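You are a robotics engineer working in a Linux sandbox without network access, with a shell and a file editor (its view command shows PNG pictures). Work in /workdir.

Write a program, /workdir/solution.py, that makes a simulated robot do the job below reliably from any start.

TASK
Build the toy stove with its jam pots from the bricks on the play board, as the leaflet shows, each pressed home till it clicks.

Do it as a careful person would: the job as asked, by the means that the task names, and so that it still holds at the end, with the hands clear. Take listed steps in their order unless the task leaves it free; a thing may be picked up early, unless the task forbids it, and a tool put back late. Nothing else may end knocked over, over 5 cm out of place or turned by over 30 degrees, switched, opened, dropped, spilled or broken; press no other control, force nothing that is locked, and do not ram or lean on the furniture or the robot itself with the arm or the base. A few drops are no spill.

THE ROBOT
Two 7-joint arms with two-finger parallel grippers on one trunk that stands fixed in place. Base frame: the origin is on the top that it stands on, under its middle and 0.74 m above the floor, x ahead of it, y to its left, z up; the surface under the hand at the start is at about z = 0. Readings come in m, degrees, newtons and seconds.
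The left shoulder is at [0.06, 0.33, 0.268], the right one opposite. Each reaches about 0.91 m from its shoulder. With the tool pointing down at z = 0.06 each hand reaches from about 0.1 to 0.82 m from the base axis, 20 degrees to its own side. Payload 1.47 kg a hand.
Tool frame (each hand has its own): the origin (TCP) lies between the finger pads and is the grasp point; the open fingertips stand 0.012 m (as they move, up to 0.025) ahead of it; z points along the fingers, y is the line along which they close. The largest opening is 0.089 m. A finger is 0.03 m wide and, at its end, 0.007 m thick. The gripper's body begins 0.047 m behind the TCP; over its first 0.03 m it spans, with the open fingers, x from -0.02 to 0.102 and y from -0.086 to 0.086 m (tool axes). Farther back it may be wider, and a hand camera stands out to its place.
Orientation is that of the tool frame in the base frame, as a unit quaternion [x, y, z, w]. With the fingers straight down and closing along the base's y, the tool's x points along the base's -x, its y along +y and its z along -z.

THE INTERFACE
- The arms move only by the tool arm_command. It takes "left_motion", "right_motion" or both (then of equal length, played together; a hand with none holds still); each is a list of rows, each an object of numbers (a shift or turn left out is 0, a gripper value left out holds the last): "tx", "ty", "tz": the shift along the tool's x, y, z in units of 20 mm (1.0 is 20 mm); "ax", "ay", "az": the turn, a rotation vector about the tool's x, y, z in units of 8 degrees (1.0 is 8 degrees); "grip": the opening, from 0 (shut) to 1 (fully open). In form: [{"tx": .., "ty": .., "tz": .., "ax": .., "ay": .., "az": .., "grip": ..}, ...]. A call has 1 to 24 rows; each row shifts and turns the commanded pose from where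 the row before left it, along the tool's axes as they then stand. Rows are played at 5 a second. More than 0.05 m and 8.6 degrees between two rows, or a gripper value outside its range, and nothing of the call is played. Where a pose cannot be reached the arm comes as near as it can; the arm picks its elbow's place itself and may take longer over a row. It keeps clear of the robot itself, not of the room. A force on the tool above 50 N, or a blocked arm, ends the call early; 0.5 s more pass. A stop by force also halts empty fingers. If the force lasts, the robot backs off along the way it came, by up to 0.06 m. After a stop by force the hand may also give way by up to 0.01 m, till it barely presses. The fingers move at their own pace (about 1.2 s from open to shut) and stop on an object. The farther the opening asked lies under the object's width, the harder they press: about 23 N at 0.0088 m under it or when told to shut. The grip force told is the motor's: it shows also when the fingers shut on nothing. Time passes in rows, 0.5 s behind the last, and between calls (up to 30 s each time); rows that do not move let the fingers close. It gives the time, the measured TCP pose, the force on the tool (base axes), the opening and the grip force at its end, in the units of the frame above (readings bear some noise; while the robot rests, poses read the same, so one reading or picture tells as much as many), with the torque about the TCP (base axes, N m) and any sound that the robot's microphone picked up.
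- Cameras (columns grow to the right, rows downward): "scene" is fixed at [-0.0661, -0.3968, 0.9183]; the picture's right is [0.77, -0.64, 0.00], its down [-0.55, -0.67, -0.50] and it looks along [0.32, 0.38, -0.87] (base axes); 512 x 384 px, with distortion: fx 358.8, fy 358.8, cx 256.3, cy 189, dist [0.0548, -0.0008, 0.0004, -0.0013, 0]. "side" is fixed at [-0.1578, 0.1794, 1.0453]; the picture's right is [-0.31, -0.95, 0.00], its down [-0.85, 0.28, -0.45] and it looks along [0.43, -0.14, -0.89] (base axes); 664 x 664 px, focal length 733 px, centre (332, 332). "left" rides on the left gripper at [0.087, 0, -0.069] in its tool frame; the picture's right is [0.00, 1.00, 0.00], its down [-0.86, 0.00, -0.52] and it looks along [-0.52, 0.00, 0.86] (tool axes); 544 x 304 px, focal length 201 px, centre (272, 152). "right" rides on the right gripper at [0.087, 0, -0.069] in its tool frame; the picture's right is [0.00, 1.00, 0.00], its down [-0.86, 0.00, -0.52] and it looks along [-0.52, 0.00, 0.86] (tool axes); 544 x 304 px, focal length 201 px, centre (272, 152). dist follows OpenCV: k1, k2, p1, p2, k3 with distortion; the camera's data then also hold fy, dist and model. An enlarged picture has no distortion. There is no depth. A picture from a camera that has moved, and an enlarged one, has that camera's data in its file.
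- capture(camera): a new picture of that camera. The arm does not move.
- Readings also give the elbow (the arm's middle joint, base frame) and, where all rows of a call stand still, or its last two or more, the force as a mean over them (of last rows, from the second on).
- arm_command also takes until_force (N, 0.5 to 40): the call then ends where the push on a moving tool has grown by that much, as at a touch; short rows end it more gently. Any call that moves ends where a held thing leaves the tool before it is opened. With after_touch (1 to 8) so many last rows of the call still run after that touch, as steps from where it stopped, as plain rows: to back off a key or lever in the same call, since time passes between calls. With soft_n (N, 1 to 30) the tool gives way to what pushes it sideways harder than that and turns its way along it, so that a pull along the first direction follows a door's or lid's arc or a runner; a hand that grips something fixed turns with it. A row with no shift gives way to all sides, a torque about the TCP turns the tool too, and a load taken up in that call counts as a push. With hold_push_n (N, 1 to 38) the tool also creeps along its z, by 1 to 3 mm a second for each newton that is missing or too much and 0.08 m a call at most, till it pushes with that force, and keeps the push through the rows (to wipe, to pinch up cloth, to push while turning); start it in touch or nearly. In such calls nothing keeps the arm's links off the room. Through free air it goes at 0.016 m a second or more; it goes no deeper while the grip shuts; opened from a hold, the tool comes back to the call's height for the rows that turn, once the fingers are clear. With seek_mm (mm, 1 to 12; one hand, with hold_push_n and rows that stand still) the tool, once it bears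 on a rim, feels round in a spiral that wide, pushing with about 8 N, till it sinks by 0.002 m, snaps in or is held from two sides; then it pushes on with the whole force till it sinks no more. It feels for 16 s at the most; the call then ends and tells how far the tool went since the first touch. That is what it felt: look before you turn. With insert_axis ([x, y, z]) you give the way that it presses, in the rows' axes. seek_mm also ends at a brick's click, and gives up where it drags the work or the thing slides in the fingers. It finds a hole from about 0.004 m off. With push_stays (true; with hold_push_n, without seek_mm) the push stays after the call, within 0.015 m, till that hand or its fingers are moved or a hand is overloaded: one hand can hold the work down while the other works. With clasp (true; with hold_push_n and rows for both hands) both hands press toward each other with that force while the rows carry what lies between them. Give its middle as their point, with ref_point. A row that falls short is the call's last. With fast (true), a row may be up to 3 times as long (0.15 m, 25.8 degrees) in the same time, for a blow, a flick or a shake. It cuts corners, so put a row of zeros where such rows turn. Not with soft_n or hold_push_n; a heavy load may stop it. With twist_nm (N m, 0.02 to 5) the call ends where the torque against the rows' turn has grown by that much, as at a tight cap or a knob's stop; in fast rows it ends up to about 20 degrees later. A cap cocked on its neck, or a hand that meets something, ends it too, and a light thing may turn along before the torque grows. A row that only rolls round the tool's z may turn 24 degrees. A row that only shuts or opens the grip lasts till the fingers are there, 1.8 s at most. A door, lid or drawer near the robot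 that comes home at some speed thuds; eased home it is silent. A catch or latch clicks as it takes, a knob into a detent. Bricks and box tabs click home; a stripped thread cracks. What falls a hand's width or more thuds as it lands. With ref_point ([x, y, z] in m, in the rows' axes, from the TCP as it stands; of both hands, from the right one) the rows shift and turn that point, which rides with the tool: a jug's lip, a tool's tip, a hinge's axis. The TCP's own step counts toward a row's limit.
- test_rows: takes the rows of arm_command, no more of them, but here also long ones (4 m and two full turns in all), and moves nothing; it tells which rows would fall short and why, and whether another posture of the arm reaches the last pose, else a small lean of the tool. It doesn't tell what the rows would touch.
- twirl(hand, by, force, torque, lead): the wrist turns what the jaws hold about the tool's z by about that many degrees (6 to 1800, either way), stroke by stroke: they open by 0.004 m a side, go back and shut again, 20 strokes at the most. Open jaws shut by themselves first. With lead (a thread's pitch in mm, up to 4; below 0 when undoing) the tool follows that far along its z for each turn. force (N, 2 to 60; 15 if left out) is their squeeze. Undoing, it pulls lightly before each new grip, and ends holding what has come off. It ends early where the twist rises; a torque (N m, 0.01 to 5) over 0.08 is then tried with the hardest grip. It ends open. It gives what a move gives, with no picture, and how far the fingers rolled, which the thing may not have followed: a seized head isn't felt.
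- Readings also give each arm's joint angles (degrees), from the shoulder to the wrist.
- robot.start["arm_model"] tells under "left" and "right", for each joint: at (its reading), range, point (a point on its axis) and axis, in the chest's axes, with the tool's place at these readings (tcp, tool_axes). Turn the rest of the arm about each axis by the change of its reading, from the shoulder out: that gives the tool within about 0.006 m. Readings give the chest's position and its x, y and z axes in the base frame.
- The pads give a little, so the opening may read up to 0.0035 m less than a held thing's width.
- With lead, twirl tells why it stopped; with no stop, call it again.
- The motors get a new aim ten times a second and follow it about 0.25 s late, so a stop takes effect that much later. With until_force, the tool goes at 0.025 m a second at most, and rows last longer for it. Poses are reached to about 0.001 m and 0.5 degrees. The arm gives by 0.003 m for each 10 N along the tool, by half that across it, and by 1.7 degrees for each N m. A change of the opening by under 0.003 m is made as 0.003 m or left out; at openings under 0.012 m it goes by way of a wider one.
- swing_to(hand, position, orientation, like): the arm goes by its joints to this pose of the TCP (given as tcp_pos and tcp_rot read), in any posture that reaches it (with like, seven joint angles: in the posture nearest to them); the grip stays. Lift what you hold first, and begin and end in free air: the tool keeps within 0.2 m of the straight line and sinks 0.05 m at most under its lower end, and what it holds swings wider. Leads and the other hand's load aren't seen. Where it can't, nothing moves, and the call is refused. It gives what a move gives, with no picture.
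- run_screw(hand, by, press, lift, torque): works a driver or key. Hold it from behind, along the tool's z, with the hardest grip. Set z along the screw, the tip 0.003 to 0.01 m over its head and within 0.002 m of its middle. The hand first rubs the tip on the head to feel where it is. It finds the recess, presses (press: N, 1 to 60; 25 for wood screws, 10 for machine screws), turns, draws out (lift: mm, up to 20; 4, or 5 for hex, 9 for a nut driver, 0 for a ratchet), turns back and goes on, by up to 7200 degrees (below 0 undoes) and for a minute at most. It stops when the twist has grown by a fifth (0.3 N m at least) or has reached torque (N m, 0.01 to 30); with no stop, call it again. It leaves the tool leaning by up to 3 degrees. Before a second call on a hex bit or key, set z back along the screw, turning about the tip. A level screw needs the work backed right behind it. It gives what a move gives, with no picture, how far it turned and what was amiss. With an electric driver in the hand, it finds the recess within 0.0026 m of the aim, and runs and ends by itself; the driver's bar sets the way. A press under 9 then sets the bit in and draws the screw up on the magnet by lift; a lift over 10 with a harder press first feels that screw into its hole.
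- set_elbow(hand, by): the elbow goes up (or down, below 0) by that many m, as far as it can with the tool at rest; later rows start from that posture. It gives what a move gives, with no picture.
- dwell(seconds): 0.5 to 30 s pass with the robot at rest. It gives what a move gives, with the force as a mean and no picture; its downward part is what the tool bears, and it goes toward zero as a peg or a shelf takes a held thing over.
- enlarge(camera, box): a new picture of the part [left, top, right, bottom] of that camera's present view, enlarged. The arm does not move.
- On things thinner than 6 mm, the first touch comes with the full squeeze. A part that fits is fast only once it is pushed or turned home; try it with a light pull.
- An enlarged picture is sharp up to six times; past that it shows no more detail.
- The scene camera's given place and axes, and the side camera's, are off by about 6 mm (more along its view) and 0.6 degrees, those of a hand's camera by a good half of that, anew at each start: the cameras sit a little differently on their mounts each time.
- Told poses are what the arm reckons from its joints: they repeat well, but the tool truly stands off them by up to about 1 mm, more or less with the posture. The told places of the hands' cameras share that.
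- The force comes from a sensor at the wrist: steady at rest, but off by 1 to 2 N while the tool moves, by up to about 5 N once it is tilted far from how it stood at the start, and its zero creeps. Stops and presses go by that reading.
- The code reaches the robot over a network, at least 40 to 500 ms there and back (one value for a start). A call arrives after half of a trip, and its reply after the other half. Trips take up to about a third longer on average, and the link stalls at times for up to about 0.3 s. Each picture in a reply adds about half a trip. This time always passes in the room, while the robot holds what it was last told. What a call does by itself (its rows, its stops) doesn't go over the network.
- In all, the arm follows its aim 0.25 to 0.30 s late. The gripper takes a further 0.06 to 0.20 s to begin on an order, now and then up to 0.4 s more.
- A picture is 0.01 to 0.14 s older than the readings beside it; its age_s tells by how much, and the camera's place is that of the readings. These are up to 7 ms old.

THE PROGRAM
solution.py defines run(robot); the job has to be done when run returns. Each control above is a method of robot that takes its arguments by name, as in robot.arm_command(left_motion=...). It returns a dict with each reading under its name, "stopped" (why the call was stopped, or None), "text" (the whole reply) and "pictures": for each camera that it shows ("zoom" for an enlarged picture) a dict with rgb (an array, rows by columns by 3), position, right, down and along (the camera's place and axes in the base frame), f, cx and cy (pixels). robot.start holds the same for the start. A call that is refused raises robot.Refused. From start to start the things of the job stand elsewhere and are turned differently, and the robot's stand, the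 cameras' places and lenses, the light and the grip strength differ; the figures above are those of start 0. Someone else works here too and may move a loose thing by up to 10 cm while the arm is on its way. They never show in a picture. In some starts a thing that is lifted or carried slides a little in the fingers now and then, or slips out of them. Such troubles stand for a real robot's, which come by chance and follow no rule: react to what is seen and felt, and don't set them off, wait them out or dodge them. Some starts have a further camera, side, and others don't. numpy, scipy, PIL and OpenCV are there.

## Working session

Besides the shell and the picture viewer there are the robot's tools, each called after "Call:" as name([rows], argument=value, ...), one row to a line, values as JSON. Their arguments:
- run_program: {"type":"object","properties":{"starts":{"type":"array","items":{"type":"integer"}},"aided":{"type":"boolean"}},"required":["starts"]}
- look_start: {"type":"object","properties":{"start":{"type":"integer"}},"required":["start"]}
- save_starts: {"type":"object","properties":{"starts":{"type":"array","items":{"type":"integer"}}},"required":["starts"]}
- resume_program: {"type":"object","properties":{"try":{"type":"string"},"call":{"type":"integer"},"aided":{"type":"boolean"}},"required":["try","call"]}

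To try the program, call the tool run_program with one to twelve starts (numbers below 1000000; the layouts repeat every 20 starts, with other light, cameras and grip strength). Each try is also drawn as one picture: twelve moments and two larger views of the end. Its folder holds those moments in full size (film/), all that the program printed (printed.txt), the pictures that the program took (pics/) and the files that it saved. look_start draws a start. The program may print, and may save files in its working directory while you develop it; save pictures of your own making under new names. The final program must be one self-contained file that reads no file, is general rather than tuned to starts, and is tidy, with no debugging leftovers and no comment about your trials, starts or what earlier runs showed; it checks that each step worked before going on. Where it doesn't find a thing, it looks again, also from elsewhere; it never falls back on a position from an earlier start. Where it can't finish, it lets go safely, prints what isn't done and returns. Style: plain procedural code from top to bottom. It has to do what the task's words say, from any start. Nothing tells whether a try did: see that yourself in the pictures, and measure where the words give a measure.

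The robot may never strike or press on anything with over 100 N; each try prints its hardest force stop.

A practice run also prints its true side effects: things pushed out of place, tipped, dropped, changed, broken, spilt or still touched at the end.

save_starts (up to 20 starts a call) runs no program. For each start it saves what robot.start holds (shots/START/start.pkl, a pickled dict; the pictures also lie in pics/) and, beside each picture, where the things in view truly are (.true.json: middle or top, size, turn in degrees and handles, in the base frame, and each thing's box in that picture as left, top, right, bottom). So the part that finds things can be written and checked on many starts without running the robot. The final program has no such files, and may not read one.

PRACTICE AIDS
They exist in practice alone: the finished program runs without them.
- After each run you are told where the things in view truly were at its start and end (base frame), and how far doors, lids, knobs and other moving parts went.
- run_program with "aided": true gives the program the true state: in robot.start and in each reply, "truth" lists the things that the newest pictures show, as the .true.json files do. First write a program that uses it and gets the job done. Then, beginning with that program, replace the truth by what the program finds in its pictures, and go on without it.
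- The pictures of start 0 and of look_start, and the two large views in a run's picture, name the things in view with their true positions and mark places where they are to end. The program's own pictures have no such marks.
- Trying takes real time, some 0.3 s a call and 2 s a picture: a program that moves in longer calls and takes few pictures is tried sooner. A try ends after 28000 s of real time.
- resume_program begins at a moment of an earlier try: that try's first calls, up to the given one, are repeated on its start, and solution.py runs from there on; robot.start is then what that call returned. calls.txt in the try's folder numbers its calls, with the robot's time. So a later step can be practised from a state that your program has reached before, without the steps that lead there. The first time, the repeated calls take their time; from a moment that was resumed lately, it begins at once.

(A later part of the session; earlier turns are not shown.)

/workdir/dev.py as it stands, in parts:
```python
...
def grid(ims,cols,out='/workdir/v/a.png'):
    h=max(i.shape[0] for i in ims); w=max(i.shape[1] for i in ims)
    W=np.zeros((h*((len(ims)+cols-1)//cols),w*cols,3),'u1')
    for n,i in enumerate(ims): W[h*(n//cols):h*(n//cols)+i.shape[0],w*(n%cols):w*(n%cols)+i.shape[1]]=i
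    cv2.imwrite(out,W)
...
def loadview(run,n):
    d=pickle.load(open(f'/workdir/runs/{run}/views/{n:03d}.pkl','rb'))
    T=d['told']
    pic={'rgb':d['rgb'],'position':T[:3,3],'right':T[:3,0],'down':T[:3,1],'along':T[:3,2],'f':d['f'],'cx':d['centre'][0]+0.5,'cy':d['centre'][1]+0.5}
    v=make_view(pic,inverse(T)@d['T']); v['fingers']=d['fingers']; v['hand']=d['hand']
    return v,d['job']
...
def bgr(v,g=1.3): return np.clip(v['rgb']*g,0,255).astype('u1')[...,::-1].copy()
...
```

```bash
cd /workdir && grep -n "STEP 16" runs/016_start20/log.txt; awk '/STEP 16/{f=1} f' runs/016_start20/log.txt | cut -c1-230 | head -120
```

```text
703: 686.4 STEP 16 ('red', 'small round brick', 7, 0, 0, 0)
 686.4 STEP 16 ('red', 'small round brick', 7, 0, 0, 0)
 686.4 plan right direct red cost 6.71 tool [161.4 224.5  35.2] [180.  -10.   89.5] H [ 0.6  0.  35.8] [170.  -0.  90.]
 686.4   other arm gap 21
 692.4     > r 11  [162.1 214.4  93.6] yaw -90.6 lean 10.0 F [-0.3, 0.1, -0.1] w 23.6 0 [ 68  20  11 118  -3  32  -9]
 692.4     picture 129 right zoom 4.2
 692.4   found red small round brick [160.6 230.    0. ] [ 0.   0.  -1.1] raw z -2.2 m 0.82 [ 1.25  1.52 -0.56 -1.05]
 692.4   again [-0.8 -1.3  0. ] [ 0.   0.  -0.6]
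 693.7     > r 2  [160.9 216.2  75. ] yaw -90.6 lean 9.8 F [-0.2, -0.1, 0.2] w 23.6 0 [ 69  23  10 118  -4  30  -8]
 696.4     > r 10 {'until_force': 6} [160.  223.   35.1] yaw -90.6 lean 10.2 F [-0.6, 0.1, 0.1] w 23.6 0 [ 70  28   9 117  -6  25  -6]
 697.6     > r 1  [159.9 222.9  35. ] yaw -90.6 lean 10.2 F [-0.6, 0.1, 0.0] w 15.6 21 [ 70  29   9 117  -6  25  -6]
 698.6     > r 2  [159.6 218.1  65.2] yaw -90.6 lean 10.2 F [-0.6, 0.4, 0.1] w 15.6 21 [ 69  24  10 118  -5  28  -7]
 698.6   other arm gap 19
 701.5     > r 11  [261.    5.8 161.3] yaw -134.0 lean 10.0 F [-0.5, -0.1, 0.0] w 15.6 21 [ 54 -16   6 148  -1  38  15]
 701.5     picture 130 right zoom 3.9
 701.5   hold [ 0.1 -0.6 -0.2] [0.1 0.5 0. ] q 0.79 H [ 0.   0.4 35.9] [169.9  -0.8  90. ]
 701.5     picture 131 right zoom 1.9
 701.5   plate [304.7  66.9   6.2] [ -0.1  -0.2 -89. ] q 0.66 outline -0.000
 703.4     > r 2  [259.    4.5 157.1] yaw -133.9 lean 10.4 F [-0.2, 0.0, 0.3] w 15.6 21 [ 54 -16   6 149  -3  37  16]
 708.9     > r 24 {'until_force': 6} [257.4   4.1  56.9] yaw -133.8 lean 9.8 F [-0.3, 0.0, 0.0] w 15.6 21 [ 51   0   8 154 -10  17  22]
 708.9     picture 132 right zoom 2.0
 708.9   hold [ 4.2  7.7 -4.1] [-24.5  -0.2  -0.2] q 0.26 H [ 6.9  4.5 41.3] [145.4  -0.6  90.2]
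 708.9   plate [304.6  67.1   6. ] [ -0.3  -0.3 -88.9] q 0.68 outline -0.000
 708.9   hover [ 2.1 -3.4  8.6] [ 0.1  0.3 45.1]
 710.9     > r 2  [260.7   6.6  53.5] yaw -133.8 lean 10.1 F [-0.2, -0.4, -0.1] w 15.6 21 [ 51   1   8 153 -12  17  24]
 710.9   before [0.  0.5 5.3] [ 0.4 -0.2  0. ]
 714.2     > r 13 {'until_force': 18} [261.    7.1  45.9] yaw -133.8 lean 10.3 F [-0.5, -0.6, 1.2] w 15.6 21 [ 51   3   8 153 -14  15  26] heard: click stopped in row 13 (right hand): the force on the tool changed by as much as wa
 714.2   after True [-0.   1.2 -2.3] [ 0.6 -0.3  0. ]
 715.8     > r 1  [261.    7.1  45.9] yaw -133.8 lean 10.3 F [0.0, 0.0, 0.2] w 23.6 0 [ 51   3   8 153 -14  15  26]
 717.0     > r 3  [261.3   7.1  96.1] yaw -133.8 lean 10.3 F [-0.3, -0.3, -0.4] w 23.6 0 [ 52  -7   9 152  -6  25  19]
 717.0     picture 133 right zoom 2.2
 717.0   plate [304.6  67.4   5.9] [ -0.3  -0.2 -89. ] q 0.64 outline -0.000
 717.0   proud [0. 0. 0.] [0. 0. 0.] q 0.00
 720.0     > r 7  [260.    5.1  89.7] yaw -134.2 lean 0.1 F [-0.2, -0.1, 0.0] w 39.6 0 [ 52  -1   7 144   0  37  13]
 721.4     > r 1  [259.9   5.   89.6] yaw -134.2 lean 0.1 F [-0.2, -0.1, 0.0] w 0.0 17 [ 52  -2   7 144   0  37  13]
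 723.4     > r 7 {'until_force': 6} [260.    5.3  66.2] yaw -133.7 lean 0.2 F [-0.1, -0.2, 0.1] w 0.0 17 [ 52   2   7 145   0  33  13]
 727.3     > r 16 {'until_force': 32} [260.2   5.5  60.6] yaw -133.7 lean 0.2 F [-1.3, -1.4, 2.7] w 0.0 16 [ 52   3   7 145  -1  32  13] heard: pop stopped in row 16 (right hand): the force on the tool changed by as much as was as
 728.3     > r 2  [260.4   5.2  99. ] yaw -133.7 lean 0.3 F [0.0, -0.1, -0.6] w 0.0 17 [ 52  -3   8 144   1  39  12]
 729.9     > r 1  [260.5   5.2  99.8] yaw -133.8 lean 0.3 F [0.1, 0.0, -0.4] w 50.0 0 [ 52  -3   8 144   1  39  12]
 729.9     picture 134 right zoom 2.1
 729.9   plate [304.9  67.5   6. ] [ -0.3  -0.2 -88.9] q 0.63 outline -0.000
 729.9   proud [0. 0. 0.] [0. 0. 0.] q 0.00
 729.9     picture 135 right zoom 2.1
 729.9   plate [304.9  67.6   6.1] [ -0.3  -0.2 -88.9] q 0.62 outline -0.000
 729.9   proud [0. 0. 0.] [0. 0. 0.] q 0.00
 729.9   found red small round brick [266.   10.8  16.7] [  0.    0.  -88.9] raw z 16.7 m 0.00 None
 729.9     picture 136 right zoom 3.8
 729.9   doubt m-0.88 q0.36
 729.9   identify [266.  11.  26.] | small round brick m-0.64 q0.45 h0.00 o0.21 t176 | small round brick m-0.72 q0.38 h0.00 o0.26 t22 | small round brick m-0.81 q0.33 h0.00 o0.37 t9
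 739.1     > r 23  [200.8  60.5 248.9] yaw 0.1 lean 0.3 F [-0.3, -0.4, -0.3] w 88.8 0 [  65  -11    4  125    1   66 -111]
 739.1     picture 137 right zoom 1.0
 742.9     > r 14  [ 299.1 -180.2  249.6] yaw -90.4 lean 0.4 F [-0.3, 0.1, -0.2] w 88.8 0 [ 38 -39  -5 147  -3  72 -55]
 742.9     picture 138 right zoom 1.0
 746.0     > r 11  [ 297.7 -263.9  251.2] yaw -168.2 lean 0.3 F [0.0, 0.0, -0.2] w 88.8 0 [ 14 -48   2 151   1  76   2]
 750.1     > l 17  [299.8 420.3 250.6] yaw 89.9 lean 0.4 F [0.0, 0.1, 0.1] w 88.8 0 [ 19 -53 -29 149 -23  81 -86]
 750.1     picture 139 left zoom 1.0
 755.9     > l 24  [300.7 179.8 248.3] yaw -89.6 lean 0.2 F [-0.1, 0.1, 0.0] w 88.8 0 [-16 -50  36 145  27  80  95]
 756.7     > l 1  [300.7 180.  248.1] yaw -89.8 lean 0.2 F [-0.1, 0.1, 0.0] w 88.8 0 [-16 -50  36 145  27  80  94]
 756.7     picture 140 left zoom 1.0
 760.3     > l 13  [300.2 400.8 250.2] yaw -163.8 lean 0.2 F [0.3, -0.1, -0.1] w 88.8 0 [ -8 -47  -7 151  -5  76   5]
 763.5     > r 13  [ 399.9 -299.1  249.8] yaw -90.0 lean 0.4 F [-0.5, -0.2, -0.3] w 88.8 0 [ 30 -28 -21 138 -10  69 -75]
 763.5     picture 141 right zoom 1.0
 767.1     > r 13  [ 298.1 -264.8  250.4] yaw -168.0 lean 0.2 F [0.0, -0.3, -0.2] w 88.8 0 [ 13 -48   2 152   2  76   2]
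 769.8     > l 10  [399.6 420.4 250.5] yaw -89.8 lean 0.3 F [0.1, 0.1, 0.0] w 88.8 0 [-24 -24   8 136   4  68  72]
 769.8     picture 142 left zoom 1.0
 772.5     > l 9  [199.9 541.1 250.5] yaw -45.3 lean 0.4 F [0.1, 0.1, -0.1] w 88.8 0 [-47 -47  -7 151  -5  75  84]
 772.5     picture 143 left zoom 1.0
 776.9     > l 17  [201.2  60.6 249.7] yaw -135.0 lean 0.2 F [-0.2, 0.3, 0.3] w 88.8 0 [  9 -48  41 142  30  79  78]
 776.9     picture 144 left zoom 1.0
 779.4     > l 8  [399.9  60.1 251.7] yaw -89.8 lean 0.2 F [-0.1, -0.1, 0.1] w 88.8 0 [-28 -17  61 121  16  68 116]
 779.4     picture 145 left zoom 1.0
 782.9     > l 13  [300.5 401.2 249. ] yaw -163.6 lean 0.2 F [0.1, -0.1, 0.5] w 88.8 0 [-14 -47  -2 151  -1  75   1]
 786.2     > r 13  [ 299.6 -299.5  249.9] yaw -90.3 lean 0.2 F [0.0, -0.1, -0.3] w 88.8 0 [ 32 -52 -18 152 -14  79 -67]
 786.2     picture 146 right zoom 1.0
 788.6     > r 7  [ 199.8 -179.9  249.5] yaw -44.7 lean 0.3 F [-0.3, -0.2, -0.3] w 88.8 0 [ 55 -58  -5 156  -5  82 -82]
 788.6     picture 147 right zoom 1.0
 788.6     picture 148 right zoom 3.2
 788.6   identify [ -42. -332.   14.] | small round brick m-0.98 q0.31 h0.00 o0.48 t18 | small round brick m-1.11 q0.30 h0.00 o0.79 t85 | small round brick m-1.86 q0.20 h0.75 o0.38 t7
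 795.0     > r 24  [200.3 -89.1 249. ] yaw 147.1 lean 0.1 F [-0.2, -0.1, -0.4] w 88.8 0 [ 13 -51  35 146  27  80  65]
 797.5     > r 9  [200.6 -58.8 249.6] yaw 89.9 lean 0.3 F [0.1, -0.1, -0.3] w 88.8 0 [ -3 -56  47 140  37  86 115]
 797.5     picture 149 right zoom 1.0
 797.5   other arm gap 38
 803.2     > r 24  [200.2 145.9 250.5] yaw -76.4 lean 0.2 F [-0.1, -0.4, -0.8] w 88.8 0 [ 18   8  58 108  -7  68 -25]
 804.8     > r 5  [200.4 180.7 251.3] yaw -45.1 lean 0.7 F [-0.1, -0.4, -0.6] w 88.8 0 [ 21  19  62 100 -18  71 -48]
 804.8     picture 150 right zoom 1.0
 804.8   other arm gap 39
 809.6     > r 19  [ 298.1 -264.6  252.5] yaw -168.2 lean 0.4 F [0.0, -0.2, -0.3] w 88.8 0 [-18 -53  25 150  20  81 -18]
 812.7     > l 12  [100.2 541.5 250.1] yaw -90.2 lean 0.2 F [0.2, -0.1, 0.0] w 88.8 0 [-55 -58 -17 154 -15  83  28]
 812.7     picture 151 left zoom 1.0
 819.3     > l 24  [365.9 114.2 249.8] yaw 99.9 lean 0.2 F [-0.2, 0.1, -0.1] w 88.8 0 [ 25 -19   9 133   3  67 -48]
 820.5     > l 3  [398.9  60.9 249.5] yaw 90.0 lean 0.2 F [-0.3, 0.0, -0.2] w 88.8 0 [ 27  -8  11 122   2  66 -53]
 820.5     picture 152 left zoom 1.0
 827.1     > l 24  [218.8 513.6 249.6] yaw -95.9 lean 0.4 F [0.2, 0.2, -0.2] w 88.8 0 [-40 -48  -6 152  -5  77  40]
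 829.5     > l 8  [102.2 540.6 250.1] yaw -44.9 lean 0.3 F [-0.1, 0.0, 0.0] w 88.8 0 [-64 -57 -10 155  -9  81  67]
 829.5     picture 153 left zoom 1.0
 829.5     picture 154 left zoom 4.0
 829.5   identify [-31. 299.  14.] | small round brick m-1.11 q0.36 h0.00 o0.46 t88 | small round brick m-1.21 q0.20 h0.12 o0.31 t3 | small round brick m-1.36 q0.23 h0.00 o0.58 t7
 835.9     > l 20  [297.9  59.3 253.2] yaw -135.4 lean 0.3 F [-0.2, 0.1, 0.0] w 88.8 0 [-11 -37  49 133  28  74  68]
 835.9     picture 155 left zoom 1.0
 839.4     > l 13  [398.3 421.7 248.9] yaw -89.8 lean 0.1 F [-0.3, 0.1, -0.3] w 88.8 0 [-41 -26  23 136  11  68  65]
 839.4     picture 156 left zoom 1.0
 839.4     picture 157 left zoom 4.2
 839.4   identify [577. 305.  14.] | small round brick m-1.11 q0.55 h0.00 o0.23 t79 | small round brick m-1.48 q0.31 h0.00 o0.54 t16 | small round brick m-1.51 q0.29 h0.00 o0.56 t0
 843.0     > l 10  [300.6 399.5 250.1] yaw -163.6 lean 0.4 F [0.0, 0.0, 0.0] w 88.8 0 [-21 -47   4 151   3  76  -3]
 846.3     > r 13  [ 400.4 -299.3  250.3] yaw -89.9 lean 0.3 F [-0.3, 0.0, -0.2] w 88.8 0 [ -6 -26   9 138   4  68 -89]
 846.3     picture 158 right zoom 1.0
 849.8     > r 13  [ 298.2 -264.4  250.1] yaw -168.2 lean 0.2 F [-0.2, 0.1, -0.3] w 88.8 0 [-18 -53  24 151  20  80 -18]
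 852.7     > l 11  [199.8 541.  249.4] yaw -90.3 lean 0.5 F [0.2, 0.0, 0.1] w 88.8 0 [-54 -46  -3 151  -2  75  35]
 852.7     picture 159 left zoom 1.0
 858.4     > l 24  [289.2 120.2 248.5] yaw 105.0 lean 0.2 F [0.1, 0.4, -0.4] w 88.8 0 [ 18 -35  20 143  12  71 -44]
 859.6     > l 3  [302.6  60.1 248.5] yaw 90.2 lean 0.2 F [0.2, 0.2, -0.2] w 88.8 0 [ 21 -23  24 134  10  68 -51]
 859.6     picture 160 left zoom 1.0
 863.6     > l 15  [298.9 401.3 250.6] yaw -163.4 lean 0.1 F [0.0, 0.4, -0.4] w 88.8 0 [-22 -47   4 151   3  76  -4]
 866.1     > r 9  [200.1 -59.1 249.8] yaw 135.1 lean 0.1 F [-0.1, -0.1, -0.6] w 88.8 0 [-19 -72  51 138  49 100  58]
 866.1     picture 161 right zoom 1.0
 868.8     > r 9  [ 399.5 -180.2  250.1] yaw 89.8 lean 0.1 F [-0.5, -0.6, -0.4] w 88.8 0 [-60 -57  60 129  47  89  73]
 868.8     picture 162 right zoom 1.0
 873.9     > r 21  [199.3  60.8 250.4] yaw -135.0 lean 0.1 F [-0.2, -0.1, -0.6] w 88.8 0 [-16 -45  67 122  41  82  -9]
 873.9     picture 163 right zoom 1.0
 877.4     > r 13  [ 300.3 -300.   248.3] yaw -90.2 lean 0.2 F [-0.1, 0.0, -0.3] w 88.8 0 [ -7 -50  11 152   9  77 -92]
 877.4     picture 164 right zoom 1.0
```

```bash
cd /workdir && cat dev.py; cat t6.py; python3 -c "
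from dev import *
ims=[]
for n in (130,131,132,133,134,136):
    v=loadview('016_start20',n)
    ims.append(bgr(v))
grid(ims,2)
"
```

```text
import json,glob,numpy as np,cv2,time,sys,re
for _f in sorted(glob.glob('/workdir/src/*.py')): exec(compile(open(_f).read(),_f,'exec'))
def loadpic(f):
    p=json.load(open(f[:-4]+'.json')); p={k:(np.array(v) if isinstance(v,list) else v) for k,v in p.items()}
    p['rgb']=cv2.imread(f)[...,::-1].copy(); return p
def draw(view,parts,T,blockers=(),k=2,img=None,col=(0,255,255)):
    if img is None: img=cv2.resize(np.clip(view['rgb']*1.4,0,255).astype('u1')[...,::-1],None,fx=k,fy=k,interpolation=cv2.INTER_CUBIC)
    rows=visible_edges(parts,T,view['T'][:3,3],blockers,max(0.0008,2*pixel_size(view,T[:3,3])))
    px,_=project_edges(view,rows,T)
    for p in ((px+0.5)*k-0.5): cv2.circle(img,(int(round(p[0])),int(round(p[1]))),0 if k<2 else 1,col,-1)
    return img
def grid(ims,cols,out='/workdir/v/a.png'):
    h=max(i.shape[0] for i in ims); w=max(i.shape[1] for i in ims)
    W=np.zeros((h*((len(ims)+cols-1)//cols),w*cols,3),'u1')
    for n,i in enumerate(ims): W[h*(n//cols):h*(n//cols)+i.shape[0],w*(n%cols):w*(n%cols)+i.shape[1]]=i
    cv2.imwrite(out,W)
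def fmt(T):
    return '%s rv %s'%(np.round(T[:3,3]*1000,2),np.round(Rotation.from_matrix(T[:3,:3]).as_euler('xyz',degrees=True),2))
np.set_printoptions(suppress=True,linewidth=200)
import pickle
def loadview(run,n):
    d=pickle.load(open(f'/workdir/runs/{run}/views/{n:03d}.pkl','rb'))
    T=d['told']
    pic={'rgb':d['rgb'],'position':T[:3,3],'right':T[:3,0],'down':T[:3,1],'along':T[:3,2],'f':d['f'],'cx':d['centre'][0]+0.5,'cy':d['centre'][1]+0.5}
    v=make_view(pic,inverse(T)@d['T']); v['fingers']=d['fingers']; v['hand']=d['hand']
    return v,d['job']
def log(job,*a):
    if VERBOSE: print(*a)
VERBOSE=True
def bgr(v,g=1.3): return np.clip(v['rgb']*g,0,255).astype('u1')[...,::-1].copy()
def heat(x,a,b): return cv2.applyColorMap(np.clip((x-a)/(b-a)*255,0,255).astype('u1'),cv2.COLORMAP_TURBO)
from dev import *
ims=[]
for run,n in [(a.split(':')[0],int(a.split(':')[1])) for a in sys.argv[1:]]:
    v,j=loadview(run,n)
    ims.append(draw(v,j['model'],j['plate'],v['fingers'],k=1)); g=v['tone'][...,1]; ims.append(heat(g-np.median(g),-0.3,0.5))
grid(ims,2)Traceback (most recent call last):
  File "<string>", line 6, in <module>
    ims.append(bgr(v))
               ~~~^^^
  File "/workdir/dev.py", line 30, in bgr
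    def bgr(v,g=1.3): return np.clip(v['rgb']*g,0,255).astype('u1')[...,::-1].copy()
                                     ~^^^^^^^
TypeError: tuple indices must be integers or slices, not str
```

```bash
cd /workdir && cat > show.py <<'E'
from dev import *
ims=[]
for a in sys.argv[1:]:
    run,ns=a.split(':')
    for n in ns.split(','):
        v,j=loadview(run,int(n)); im=bgr(v); cv2.putText(im,n,(4,16),0,0.6,(0,255,255),2); ims.append(im)
grid(ims,2 if len(ims)<7 else 3)
E
python3 show.py 016_start20:130,131,132,133,134,136
```

```text
(no output)
```

View /workdir/v/a.png

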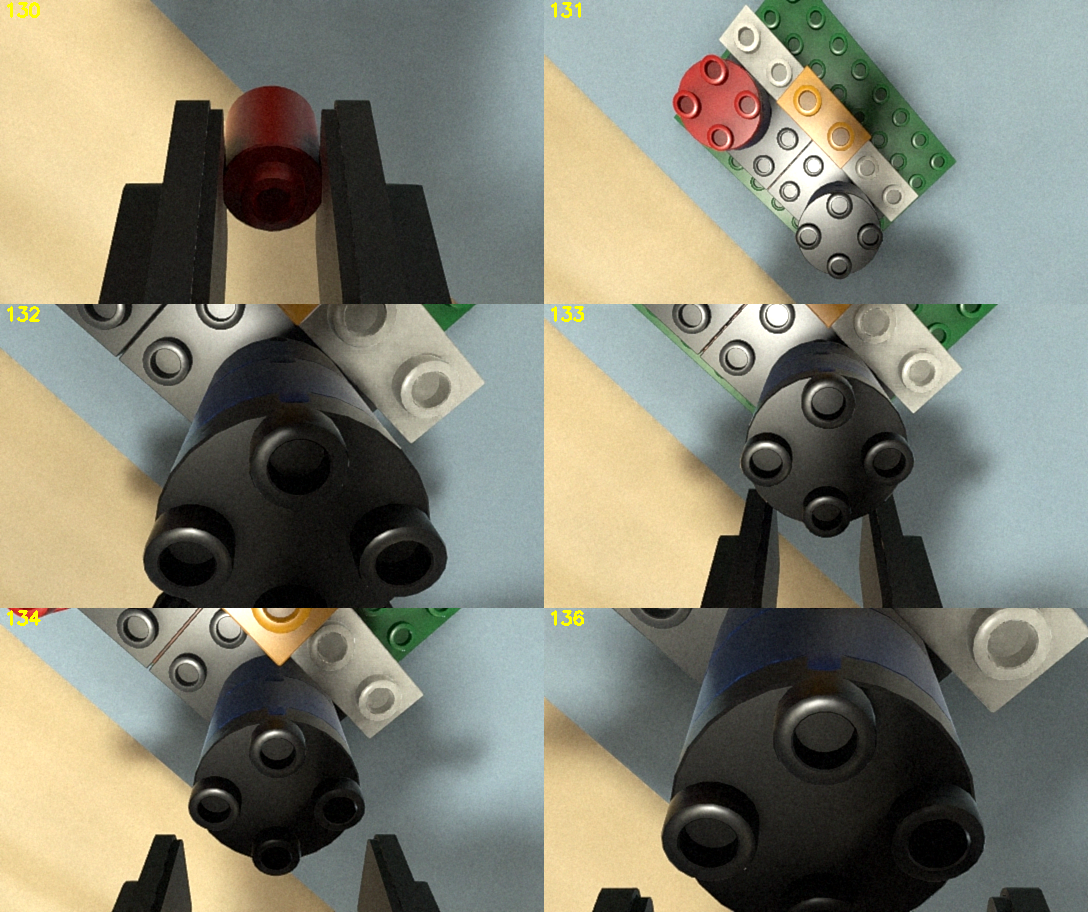

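```bash
cd /workdir && awk '/STEP 8/{f=1} f' runs/016_start21/log.txt | cut -c1-250 | head -110
```

```text
 331.4 STEP 8 ('grey', '3x3 plate', 4, 1, 0.0384, 0)
 331.4 plan right direct grey cost 8.03 tool [ 329.5 -330.8   26.9] [180.   10.   84.7] H [ 0.7  0.  27.2] [180.  10.  -0.]
 335.9     > r 14  [ 329.8 -320.4   85. ] yaw -95.5 lean 9.9 F [0.3, 0.4, 0.1] w 56.1 0 [ -2 -23  11 166  -8  40 -70]
 335.9     picture 72 right zoom 2.9
 335.9   found grey 3x3 plate [ 329.8 -334.6    0. ] [ 0.   0.  84.6] raw z -0.1 m 0.89 [ 0.02  0.05 -0.02 -0.75]
 335.9   again [ 0.3 -0.6  0. ] [ 0.   0.  -0.1]
 337.3     > r 2  [ 331.  -323.1   66.8] yaw -95.4 lean 9.9 F [0.1, 0.5, -0.2] w 56.1 0 [ -3 -19  11 166 -10  35 -69]
 340.1     > r 11 {'until_force': 6} [ 331.4 -329.4   33.2] yaw -95.4 lean 9.8 F [-0.4, 0.6, 1.3] w 56.1 0 [ -7 -11  12 167 -17  26 -64] stopped in row 11 (right hand): the force on the tool changed by as much as was asked; the commanded pose now lie
 341.4     > r 3  [ 331.  -320.1   84.9] yaw -95.4 lean 9.8 F [0.0, 0.3, -0.3] w 56.1 0 [ -2 -23  10 166  -9  40 -70]
 341.4     picture 73 right zoom 2.9
 341.4   doubt m-0.56 q0.29
 341.4   identify [ 330. -335.    3.] | 3x3 plate m0.87 q0.88 h0.00 o0.02 t0 | round plate m0.36 q0.67 h0.00 o0.02 t0 | round plate m0.36 q0.67 h0.00 o0.02 t0
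 341.4   found grey 3x3 plate [ 357.7 -347.1    0. ] [ 0.   0.  76.7] raw z -0.2 m 0.87 [ 0.01  0.04 -0.02 -0.9 ]
 341.4 plan right RELAY grey cost 8.33 tool [ 361.5 -330.8   27.3] [-180.    12.    76.7] H [-10.7   0.   30.2] [180.  12.   0.]
 350.6     > r 4  [ 364.7 -318.3   86.5] yaw -103.3 lean 12.2 F [0.2, 0.5, -0.3] w 56.1 0 [ -5 -14  14 157 -12  42 -59]
 350.6     picture 74 right zoom 3.1
 350.6   found grey 3x3 plate [ 357.6 -347.     0. ] [ 0.   0.  76.7] raw z -0.0 m 0.89 [ 0.02  0.06 -0.02 -0.8 ]
 350.6   again [0.1 0.1 0. ] [ 0.  0. -0.]
 352.0     > r 2  [ 363.4 -322.8   65.7] yaw -103.3 lean 11.8 F [0.0, 0.5, -0.2] w 56.1 0 [ -6 -11  13 159 -14  37 -58]
 354.7     > r 10 {'until_force': 6} [ 362.  -331.2   27.4] yaw -103.3 lean 12.1 F [0.0, 0.5, -0.2] w 56.1 0 [ -9  -2  13 159 -23  29 -52]
 356.5     > r 1  [ 361.7 -330.6   27.6] yaw -103.3 lean 12.2 F [-0.1, 0.6, 0.0] w 47.7 23 [ -9  -3  13 159 -23  29 -52]
 357.6     > r 2  [ 363.  -324.3   56.9] yaw -103.3 lean 12.1 F [0.0, 0.4, -0.3] w 47.7 23 [ -7  -9  14 159 -16  35 -56]
 358.8     > r 3  [ 366.7 -309.   131.1] yaw -103.3 lean 12.1 F [-0.2, 0.6, -0.4] w 47.7 22 [ -2 -20  13 154  -8  51 -61]
 358.8     picture 75 right zoom 2.7
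 358.8   hold [-0.9 -0.8 -0.6] [-0.1 -0.1 -0. ] q 0.85 H [-11.    0.1  31. ] [179.9  12.2   0. ]
 364.6     > r 23  [406.9 -19.1  58.2] yaw 120.0 lean 12.1 F [0.0, 0.4, -0.2] w 47.7 23 [  5  17  33 132   5  32  92]
 364.6     picture 76 right zoom 2.7
 364.6   hold [-1.2  0.5  0.3] [0.2 0.2 0.1] q 0.87 H [-12.2  -0.4  30.9] [-180.    12.    -0.1]
 367.0     > r 7 {'until_force': 6} [407.6 -20.2  33.6] yaw 119.9 lean 11.9 F [-0.8, -0.1, 2.1] w 47.7 24 [  7  21  31 131   2  30  94]
 368.2     > r 1  [407.4 -20.5  33.3] yaw 119.9 lean 11.9 F [-0.1, 0.3, -0.2] w 56.1 0 [  7  21  31 131   2  30  94]
 369.5     > r 3  [413.5 -31.1  92.4] yaw 119.9 lean 11.9 F [0.0, 0.4, -0.3] w 56.1 0 [  3  12  34 130   8  39  90]
 369.5   found grey 3x3 plate [398.7  -4.2   5.8] [ -0.3  -0.1 -60. ] raw z 5.8 m 0.00 None
 369.5     picture 77 right zoom 3.1
 369.5   found grey 3x3 plate [398.5  -5.    6. ] [  0.   0. -60.] raw z 5.9 m 0.83 [-0.12 -0.11 -0.04 -0.92]
 369.5 plan right direct grey cost 4.54 tool [398.5  -5.   30.7] [-180.    0.  120.] H [ 0.   0.  24.7] [180.   0. 180.]
 375.5     > r 24  [399.3  -6.5 106.1] yaw -67.6 lean 0.6 F [-0.1, 0.4, -0.3] w 56.1 0 [ -9  16  54 126 -18  46 -56]
 376.8     > r 3  [398.3  -4.8  90.1] yaw -59.9 lean 0.3 F [0.0, 0.4, -0.3] w 56.1 0 [ -8  19  53 126 -22  44 -60]
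 376.8     picture 78 right zoom 2.9
 376.8   found grey 3x3 plate [398.4  -4.8   6. ] [  0.    0.  -59.9] raw z 5.6 m 0.89 [-0.08 -0.03 -0.03 -0.84]
 376.8   again [-0.3  0.1  0. ] [0. 0. 0.]
 378.2     > r 2  [398.1  -5.1  70.2] yaw -60.0 lean 0.2 F [0.1, 0.4, -0.3] w 56.1 0 [ -6  22  50 127 -26  41 -58]
 380.9     > r 10 {'until_force': 6} [399.1  -4.2  31.5] yaw -59.9 lean 0.2 F [0.0, 0.5, 0.0] w 56.1 0 [ -1  27  45 127 -32  37 -53]
 382.7     > r 1  [398.8  -4.5  31.8] yaw -59.9 lean 0.1 F [-0.9, -0.8, 3.5] w 47.7 24 [ -1  27  45 127 -32  37 -53]
 383.7     > r 2  [398.8  -4.7  60.7] yaw -60.0 lean 0.1 F [0.2, 0.4, -0.5] w 47.7 23 [ -4  23  49 127 -27  40 -57]
 385.7     > r 6  [271.2  34.9 110.8] yaw -88.8 lean 0.5 F [0.3, 0.3, -0.2] w 21.9 1 [ -1   2  61 137  -3  42 -29] stopped in row 6 (right hand): the held thing left the tool; the commanded pose is now the measured one
 386.8     > r 2  [271.4  35.4 130.4] yaw -88.9 lean 0.5 F [0.1, 0.4, -0.5] w 0.0 20 [ -1  -2  61 136   3  45 -33]
 386.8 LOST
 387.8     > r 2  [270.9  35.  149.3] yaw -88.7 lean 0.5 F [0.1, 0.4, -0.3] w 0.0 20 [  0  -7  60 134   7  49 -37]
 391.7     > r 13  [199.9  57.9 250.2] yaw 0.2 lean 0.0 F [0.3, 0.3, -0.5] w 88.8 0 [  20  -17   45  125   13   67 -121]
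 391.7     picture 79 right zoom 1.0
 397.6     > r 24  [ 300.1 -259.9  250.2] yaw -169.0 lean 0.2 F [-0.2, 0.6, -0.4] w 88.8 0 [-26 -56  30 150  25  83 -22]
 401.8     > l 17  [299.9 418.5 250.1] yaw 90.0 lean 0.3 F [0.2, 0.2, 0.1] w 88.5 0 [ 46 -70 -42 147 -39  95 -66]
 401.8     picture 80 left zoom 1.0
 407.2     > l 21  [200.1  57.8 249.8] yaw -135.0 lean 0.5 F [0.2, 0.4, -0.1] w 88.5 0 [ 34 -36  24 143  14  72  94]
 407.2     picture 81 left zoom 1.0
 410.9     > l 13  [299.6 397.9 249. ] yaw -164.4 lean 0.3 F [-0.2, 0.6, 0.3] w 88.8 0 [ 21 -54 -27 150 -22  81  23]
 415.1     > r 17  [ 400.4 -182.   250.5] yaw -45.3 lean 0.3 F [0.1, 0.3, -0.5] w 88.8 0 [   0  -21   21  133    8   68 -118]
 415.1     picture 82 right zoom 1.0
 421.1     > r 24  [399.7  31.9 250.5] yaw 155.0 lean 0.1 F [0.1, 0.3, -0.1] w 88.8 0 [-10   8  60 108  -7  68  77]
 422.6     > r 4  [399.6  58.2 249.5] yaw 135.0 lean 0.2 F [0.2, 0.7, -0.6] w 88.8 0 [ -2  14  56 103 -12  70 102]
 422.6     picture 83 right zoom 1.0
 425.5     > r 9  [200.4 -63.3 249.4] yaw 135.2 lean 0.3 F [0.0, 0.3, -0.4] w 88.8 0 [ 13 -47  38 143  27  78  80]
 425.5     picture 84 right zoom 1.0
 428.4     > r 9  [ 301.7 -260.4  250.2] yaw -168.9 lean 0.2 F [0.0, 0.5, -0.4] w 88.8 0 [ 16 -46   0 151   0  75   5]
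 431.4     > l 11  [400.4 298.8 250.8] yaw -89.8 lean 0.2 F [0.0, 0.6, 0.0] w 88.5 0 [ 13 -26  -6 138  -3  68  98]
 431.4     picture 85 left zoom 1.0
 431.4     picture 86 left zoom 4.0
 431.4   identify [556. 231.  14.] | 1x6 brick m0.02 q0.37 h0.00 o0.27 t27 | 3x3 plate m-0.18 q0.26 h0.08 o0.28 t9 | round plate m-0.22 q0.23 h0.01 o0.28 t174
 431.4     picture 87 left zoom 4.0
 431.4   identify [595. 237.  14.] | 1x6 brick m-0.22 q0.26 h0.06 o0.41 t0 | 1x6 brick m-0.23 q0.28 h0.05 o0.44 t9 | 1x6 brick m-0.28 q0.31 h0.06 o0.61 t85
 448.4     > l 11  [199.7 538.7 250.3] yaw -45.0 lean 0.1 F [-0.2, 0.1, -0.1] w 88.8 0 [-20 -53 -27 150 -21  81 102]
 448.4     picture 88 left zoom 1.0
 452.6     > l 16  [300.4 397.9 249.7] yaw -164.0 lean 0.3 F [-0.1, 0.3, -0.1] w 88.8 0 [ 26 -56 -30 150 -25  83  27]
 456.6     > r 16  [ 399.9 -181.   249.5] yaw 89.9 lean 0.3 F [-0.2, 0.7, -0.4] w 88.8 0 [ -7 -22  27 133  11  68 104]
 456.6     picture 89 right zoom 1.0
 456.6     picture 90 right zoom 3.8
 456.6   identify [ 767. -142.   14.] | round plate m-0.43 q0.18 h0.23 o0.24 t176 | 1x6 brick m-0.44 q0.32 h0.10 o0.41 t11 | 1x6 brick m-0.52 q0.31 h0.19 o0.35 t178
 467.7     > r 14  [ 199.7 -183.2  250. ] yaw -179.8 lean 0.3 F [0.1, 0.6, -0.7] w 88.8 0 [ 29 -60  12 156  10  84  34]
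 467.7     picture 91 right zoom 1.0
 467.7     picture 92 right zoom 3.5
 467.7   identify [ 221. -445.   14.] | 1x6 brick m-0.25 q0.22 h0.07 o0.39 t8 | 1x6 brick m-0.28 q0.16 h0.09 o0.37 t4 | round plate m-0.62 q0.12 h0.47 o0.43 t179
 480.1     > r 21  [ 200.4 -181.5  249.6] yaw -45.2 lean 0.5 F [0.1, 0.6, -0.7] w 88.8 0 [ 64 -60 -12 156 -10  83 -76]
 480.1     picture 93 right zoom 1.0
 480.1     picture 94 right zoom 3.2
 480.1   identify [ -40. -330.   14.] | round plate m-0.23 q0.23 h0.18 o0.39 t172 | round plate m-0.43 q0.22 h0.40 o0.32 t14 | round plate m-0.45 q0.20 h0.36 o0.38 t6
 490.8     > r 13  [199.1 178.  250.7] yaw -90.0 lean 0.3 F [-0.1, 0.6, -0.4] w 88.8 0 [ 68  10   8 101  -1  69 -15]
 490.8     picture 95 right zoom 1.0
 495.9     > r 20  [ 300.5 -182.1  250. ] yaw 135.1 lean 0.2 F [0.0, 0.7, -0.6] w 88.8 0 [ 36 -39  -4 147  -2  72  79]
 495.9     picture 96 right zoom 1.0
 499.0     > r 10  [ 302.3 -259.5  249.9] yaw -168.6 lean 0.3 F [0.0, 0.5, -0.6] w 88.8 0 [ 46 -51 -22 150 -17  78  23]
 503.2     > l 17  [400.2 417.4 249.3] yaw 89.8 lean 0.3 F [-0.2, 0.2, 0.0] w 88.5 0 [ 63 -56 -56 133 -44  87 -65]
 503.2     picture 97 left zoom 1.0
 509.1     > l 24  [100.4 538.7 249.5] yaw -90.2 lean 0.3 F [0.3, -0.2, 0.0] w 88.5 0 [-25 -72 -33 153 -32  95  50]
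 509.1     picture 98 left zoom 1.0
 511.9     > l 7  [100.  538.2 249.8] yaw -45.0 lean 0.4 F [-0.2, 0.2, -0.2] w 88.8 0 [-37 -66 -28 154 -25  89  86]
 511.9     picture 99 left zoom 1.0
 511.9     picture 100 left zoom 4.1
 511.9   identify [-32. 299.  14.] | round plate m-0.20 q0.29 h0.05 o0.51 t176 | round plate m-0.23 q0.23 h0.10 o0.37 t0 | 3x3 plate m-0.42 q0.19 h0.29 o0.34 t0
 525.5     > l 24  [291.  248.3 252.2] yaw 129.4 lean 0.3 F [-0.3, 0.4, -0.1] w 88.8 0 [ 50 -52 -22 151 -18  80 -12]
 530.0     > l 19  [200.   58.2 252.9] yaw 0.0 lean 0.5 F [0.0, 0.4, -0.1] w 88.5 0 [103 -41 -32 143 -21  75 -97]
 530.0     picture 101 left zoom 1.0
 534.3     > l 16  [299.  418.2 250.1] yaw 90.0 lean 0.3 F [-0.2, 0.3, -0.2] w 88.8 0 [ 45 -69 -42 147 -39  94 -67]
 534.3     picture 102 left zoom 1.0
 538.0     > l 13  [199.9  57.4 250.6] yaw 135.0 lean 0.1 F [-0.1, 0.4, 0.0] w 88.8 0 [ 60 -34   2 143   1  70  17]
 538.0     picture 103 left zoom 1.0
 541.8     > l 13  [300.2 399.1 248.6] yaw -164.0 lean 0.3 F [-0.1, 0.3, -0.2] w 88.8 0 [ 20 -53 -27 150 -21  80  23]
 545.9     > r 17  [ 399.9 -182.   250. ] yaw -44.9 lean 0.6 F [0.0, 0.3, -0.6] w 88.8 0 [ 90 -37 -54 131 -31  76 -84]
 545.9     picture 104 right zoom 1.0
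 550.4     > r 17  [ 301.6 -259.5  249.8] yaw -168.5 lean 0.5 F [-0.2, 0.4, -0.9] w 88.8 0 [ 45 -50 -22 150 -17  78  23]
 553.4     > l 11  [400.2 297.6 249.2] yaw -90.2 lean 0.4 F [-0.5, 0.2, -0.1] w 88.5 0 [ 12 -26  -6 138  -3  68  98]
```

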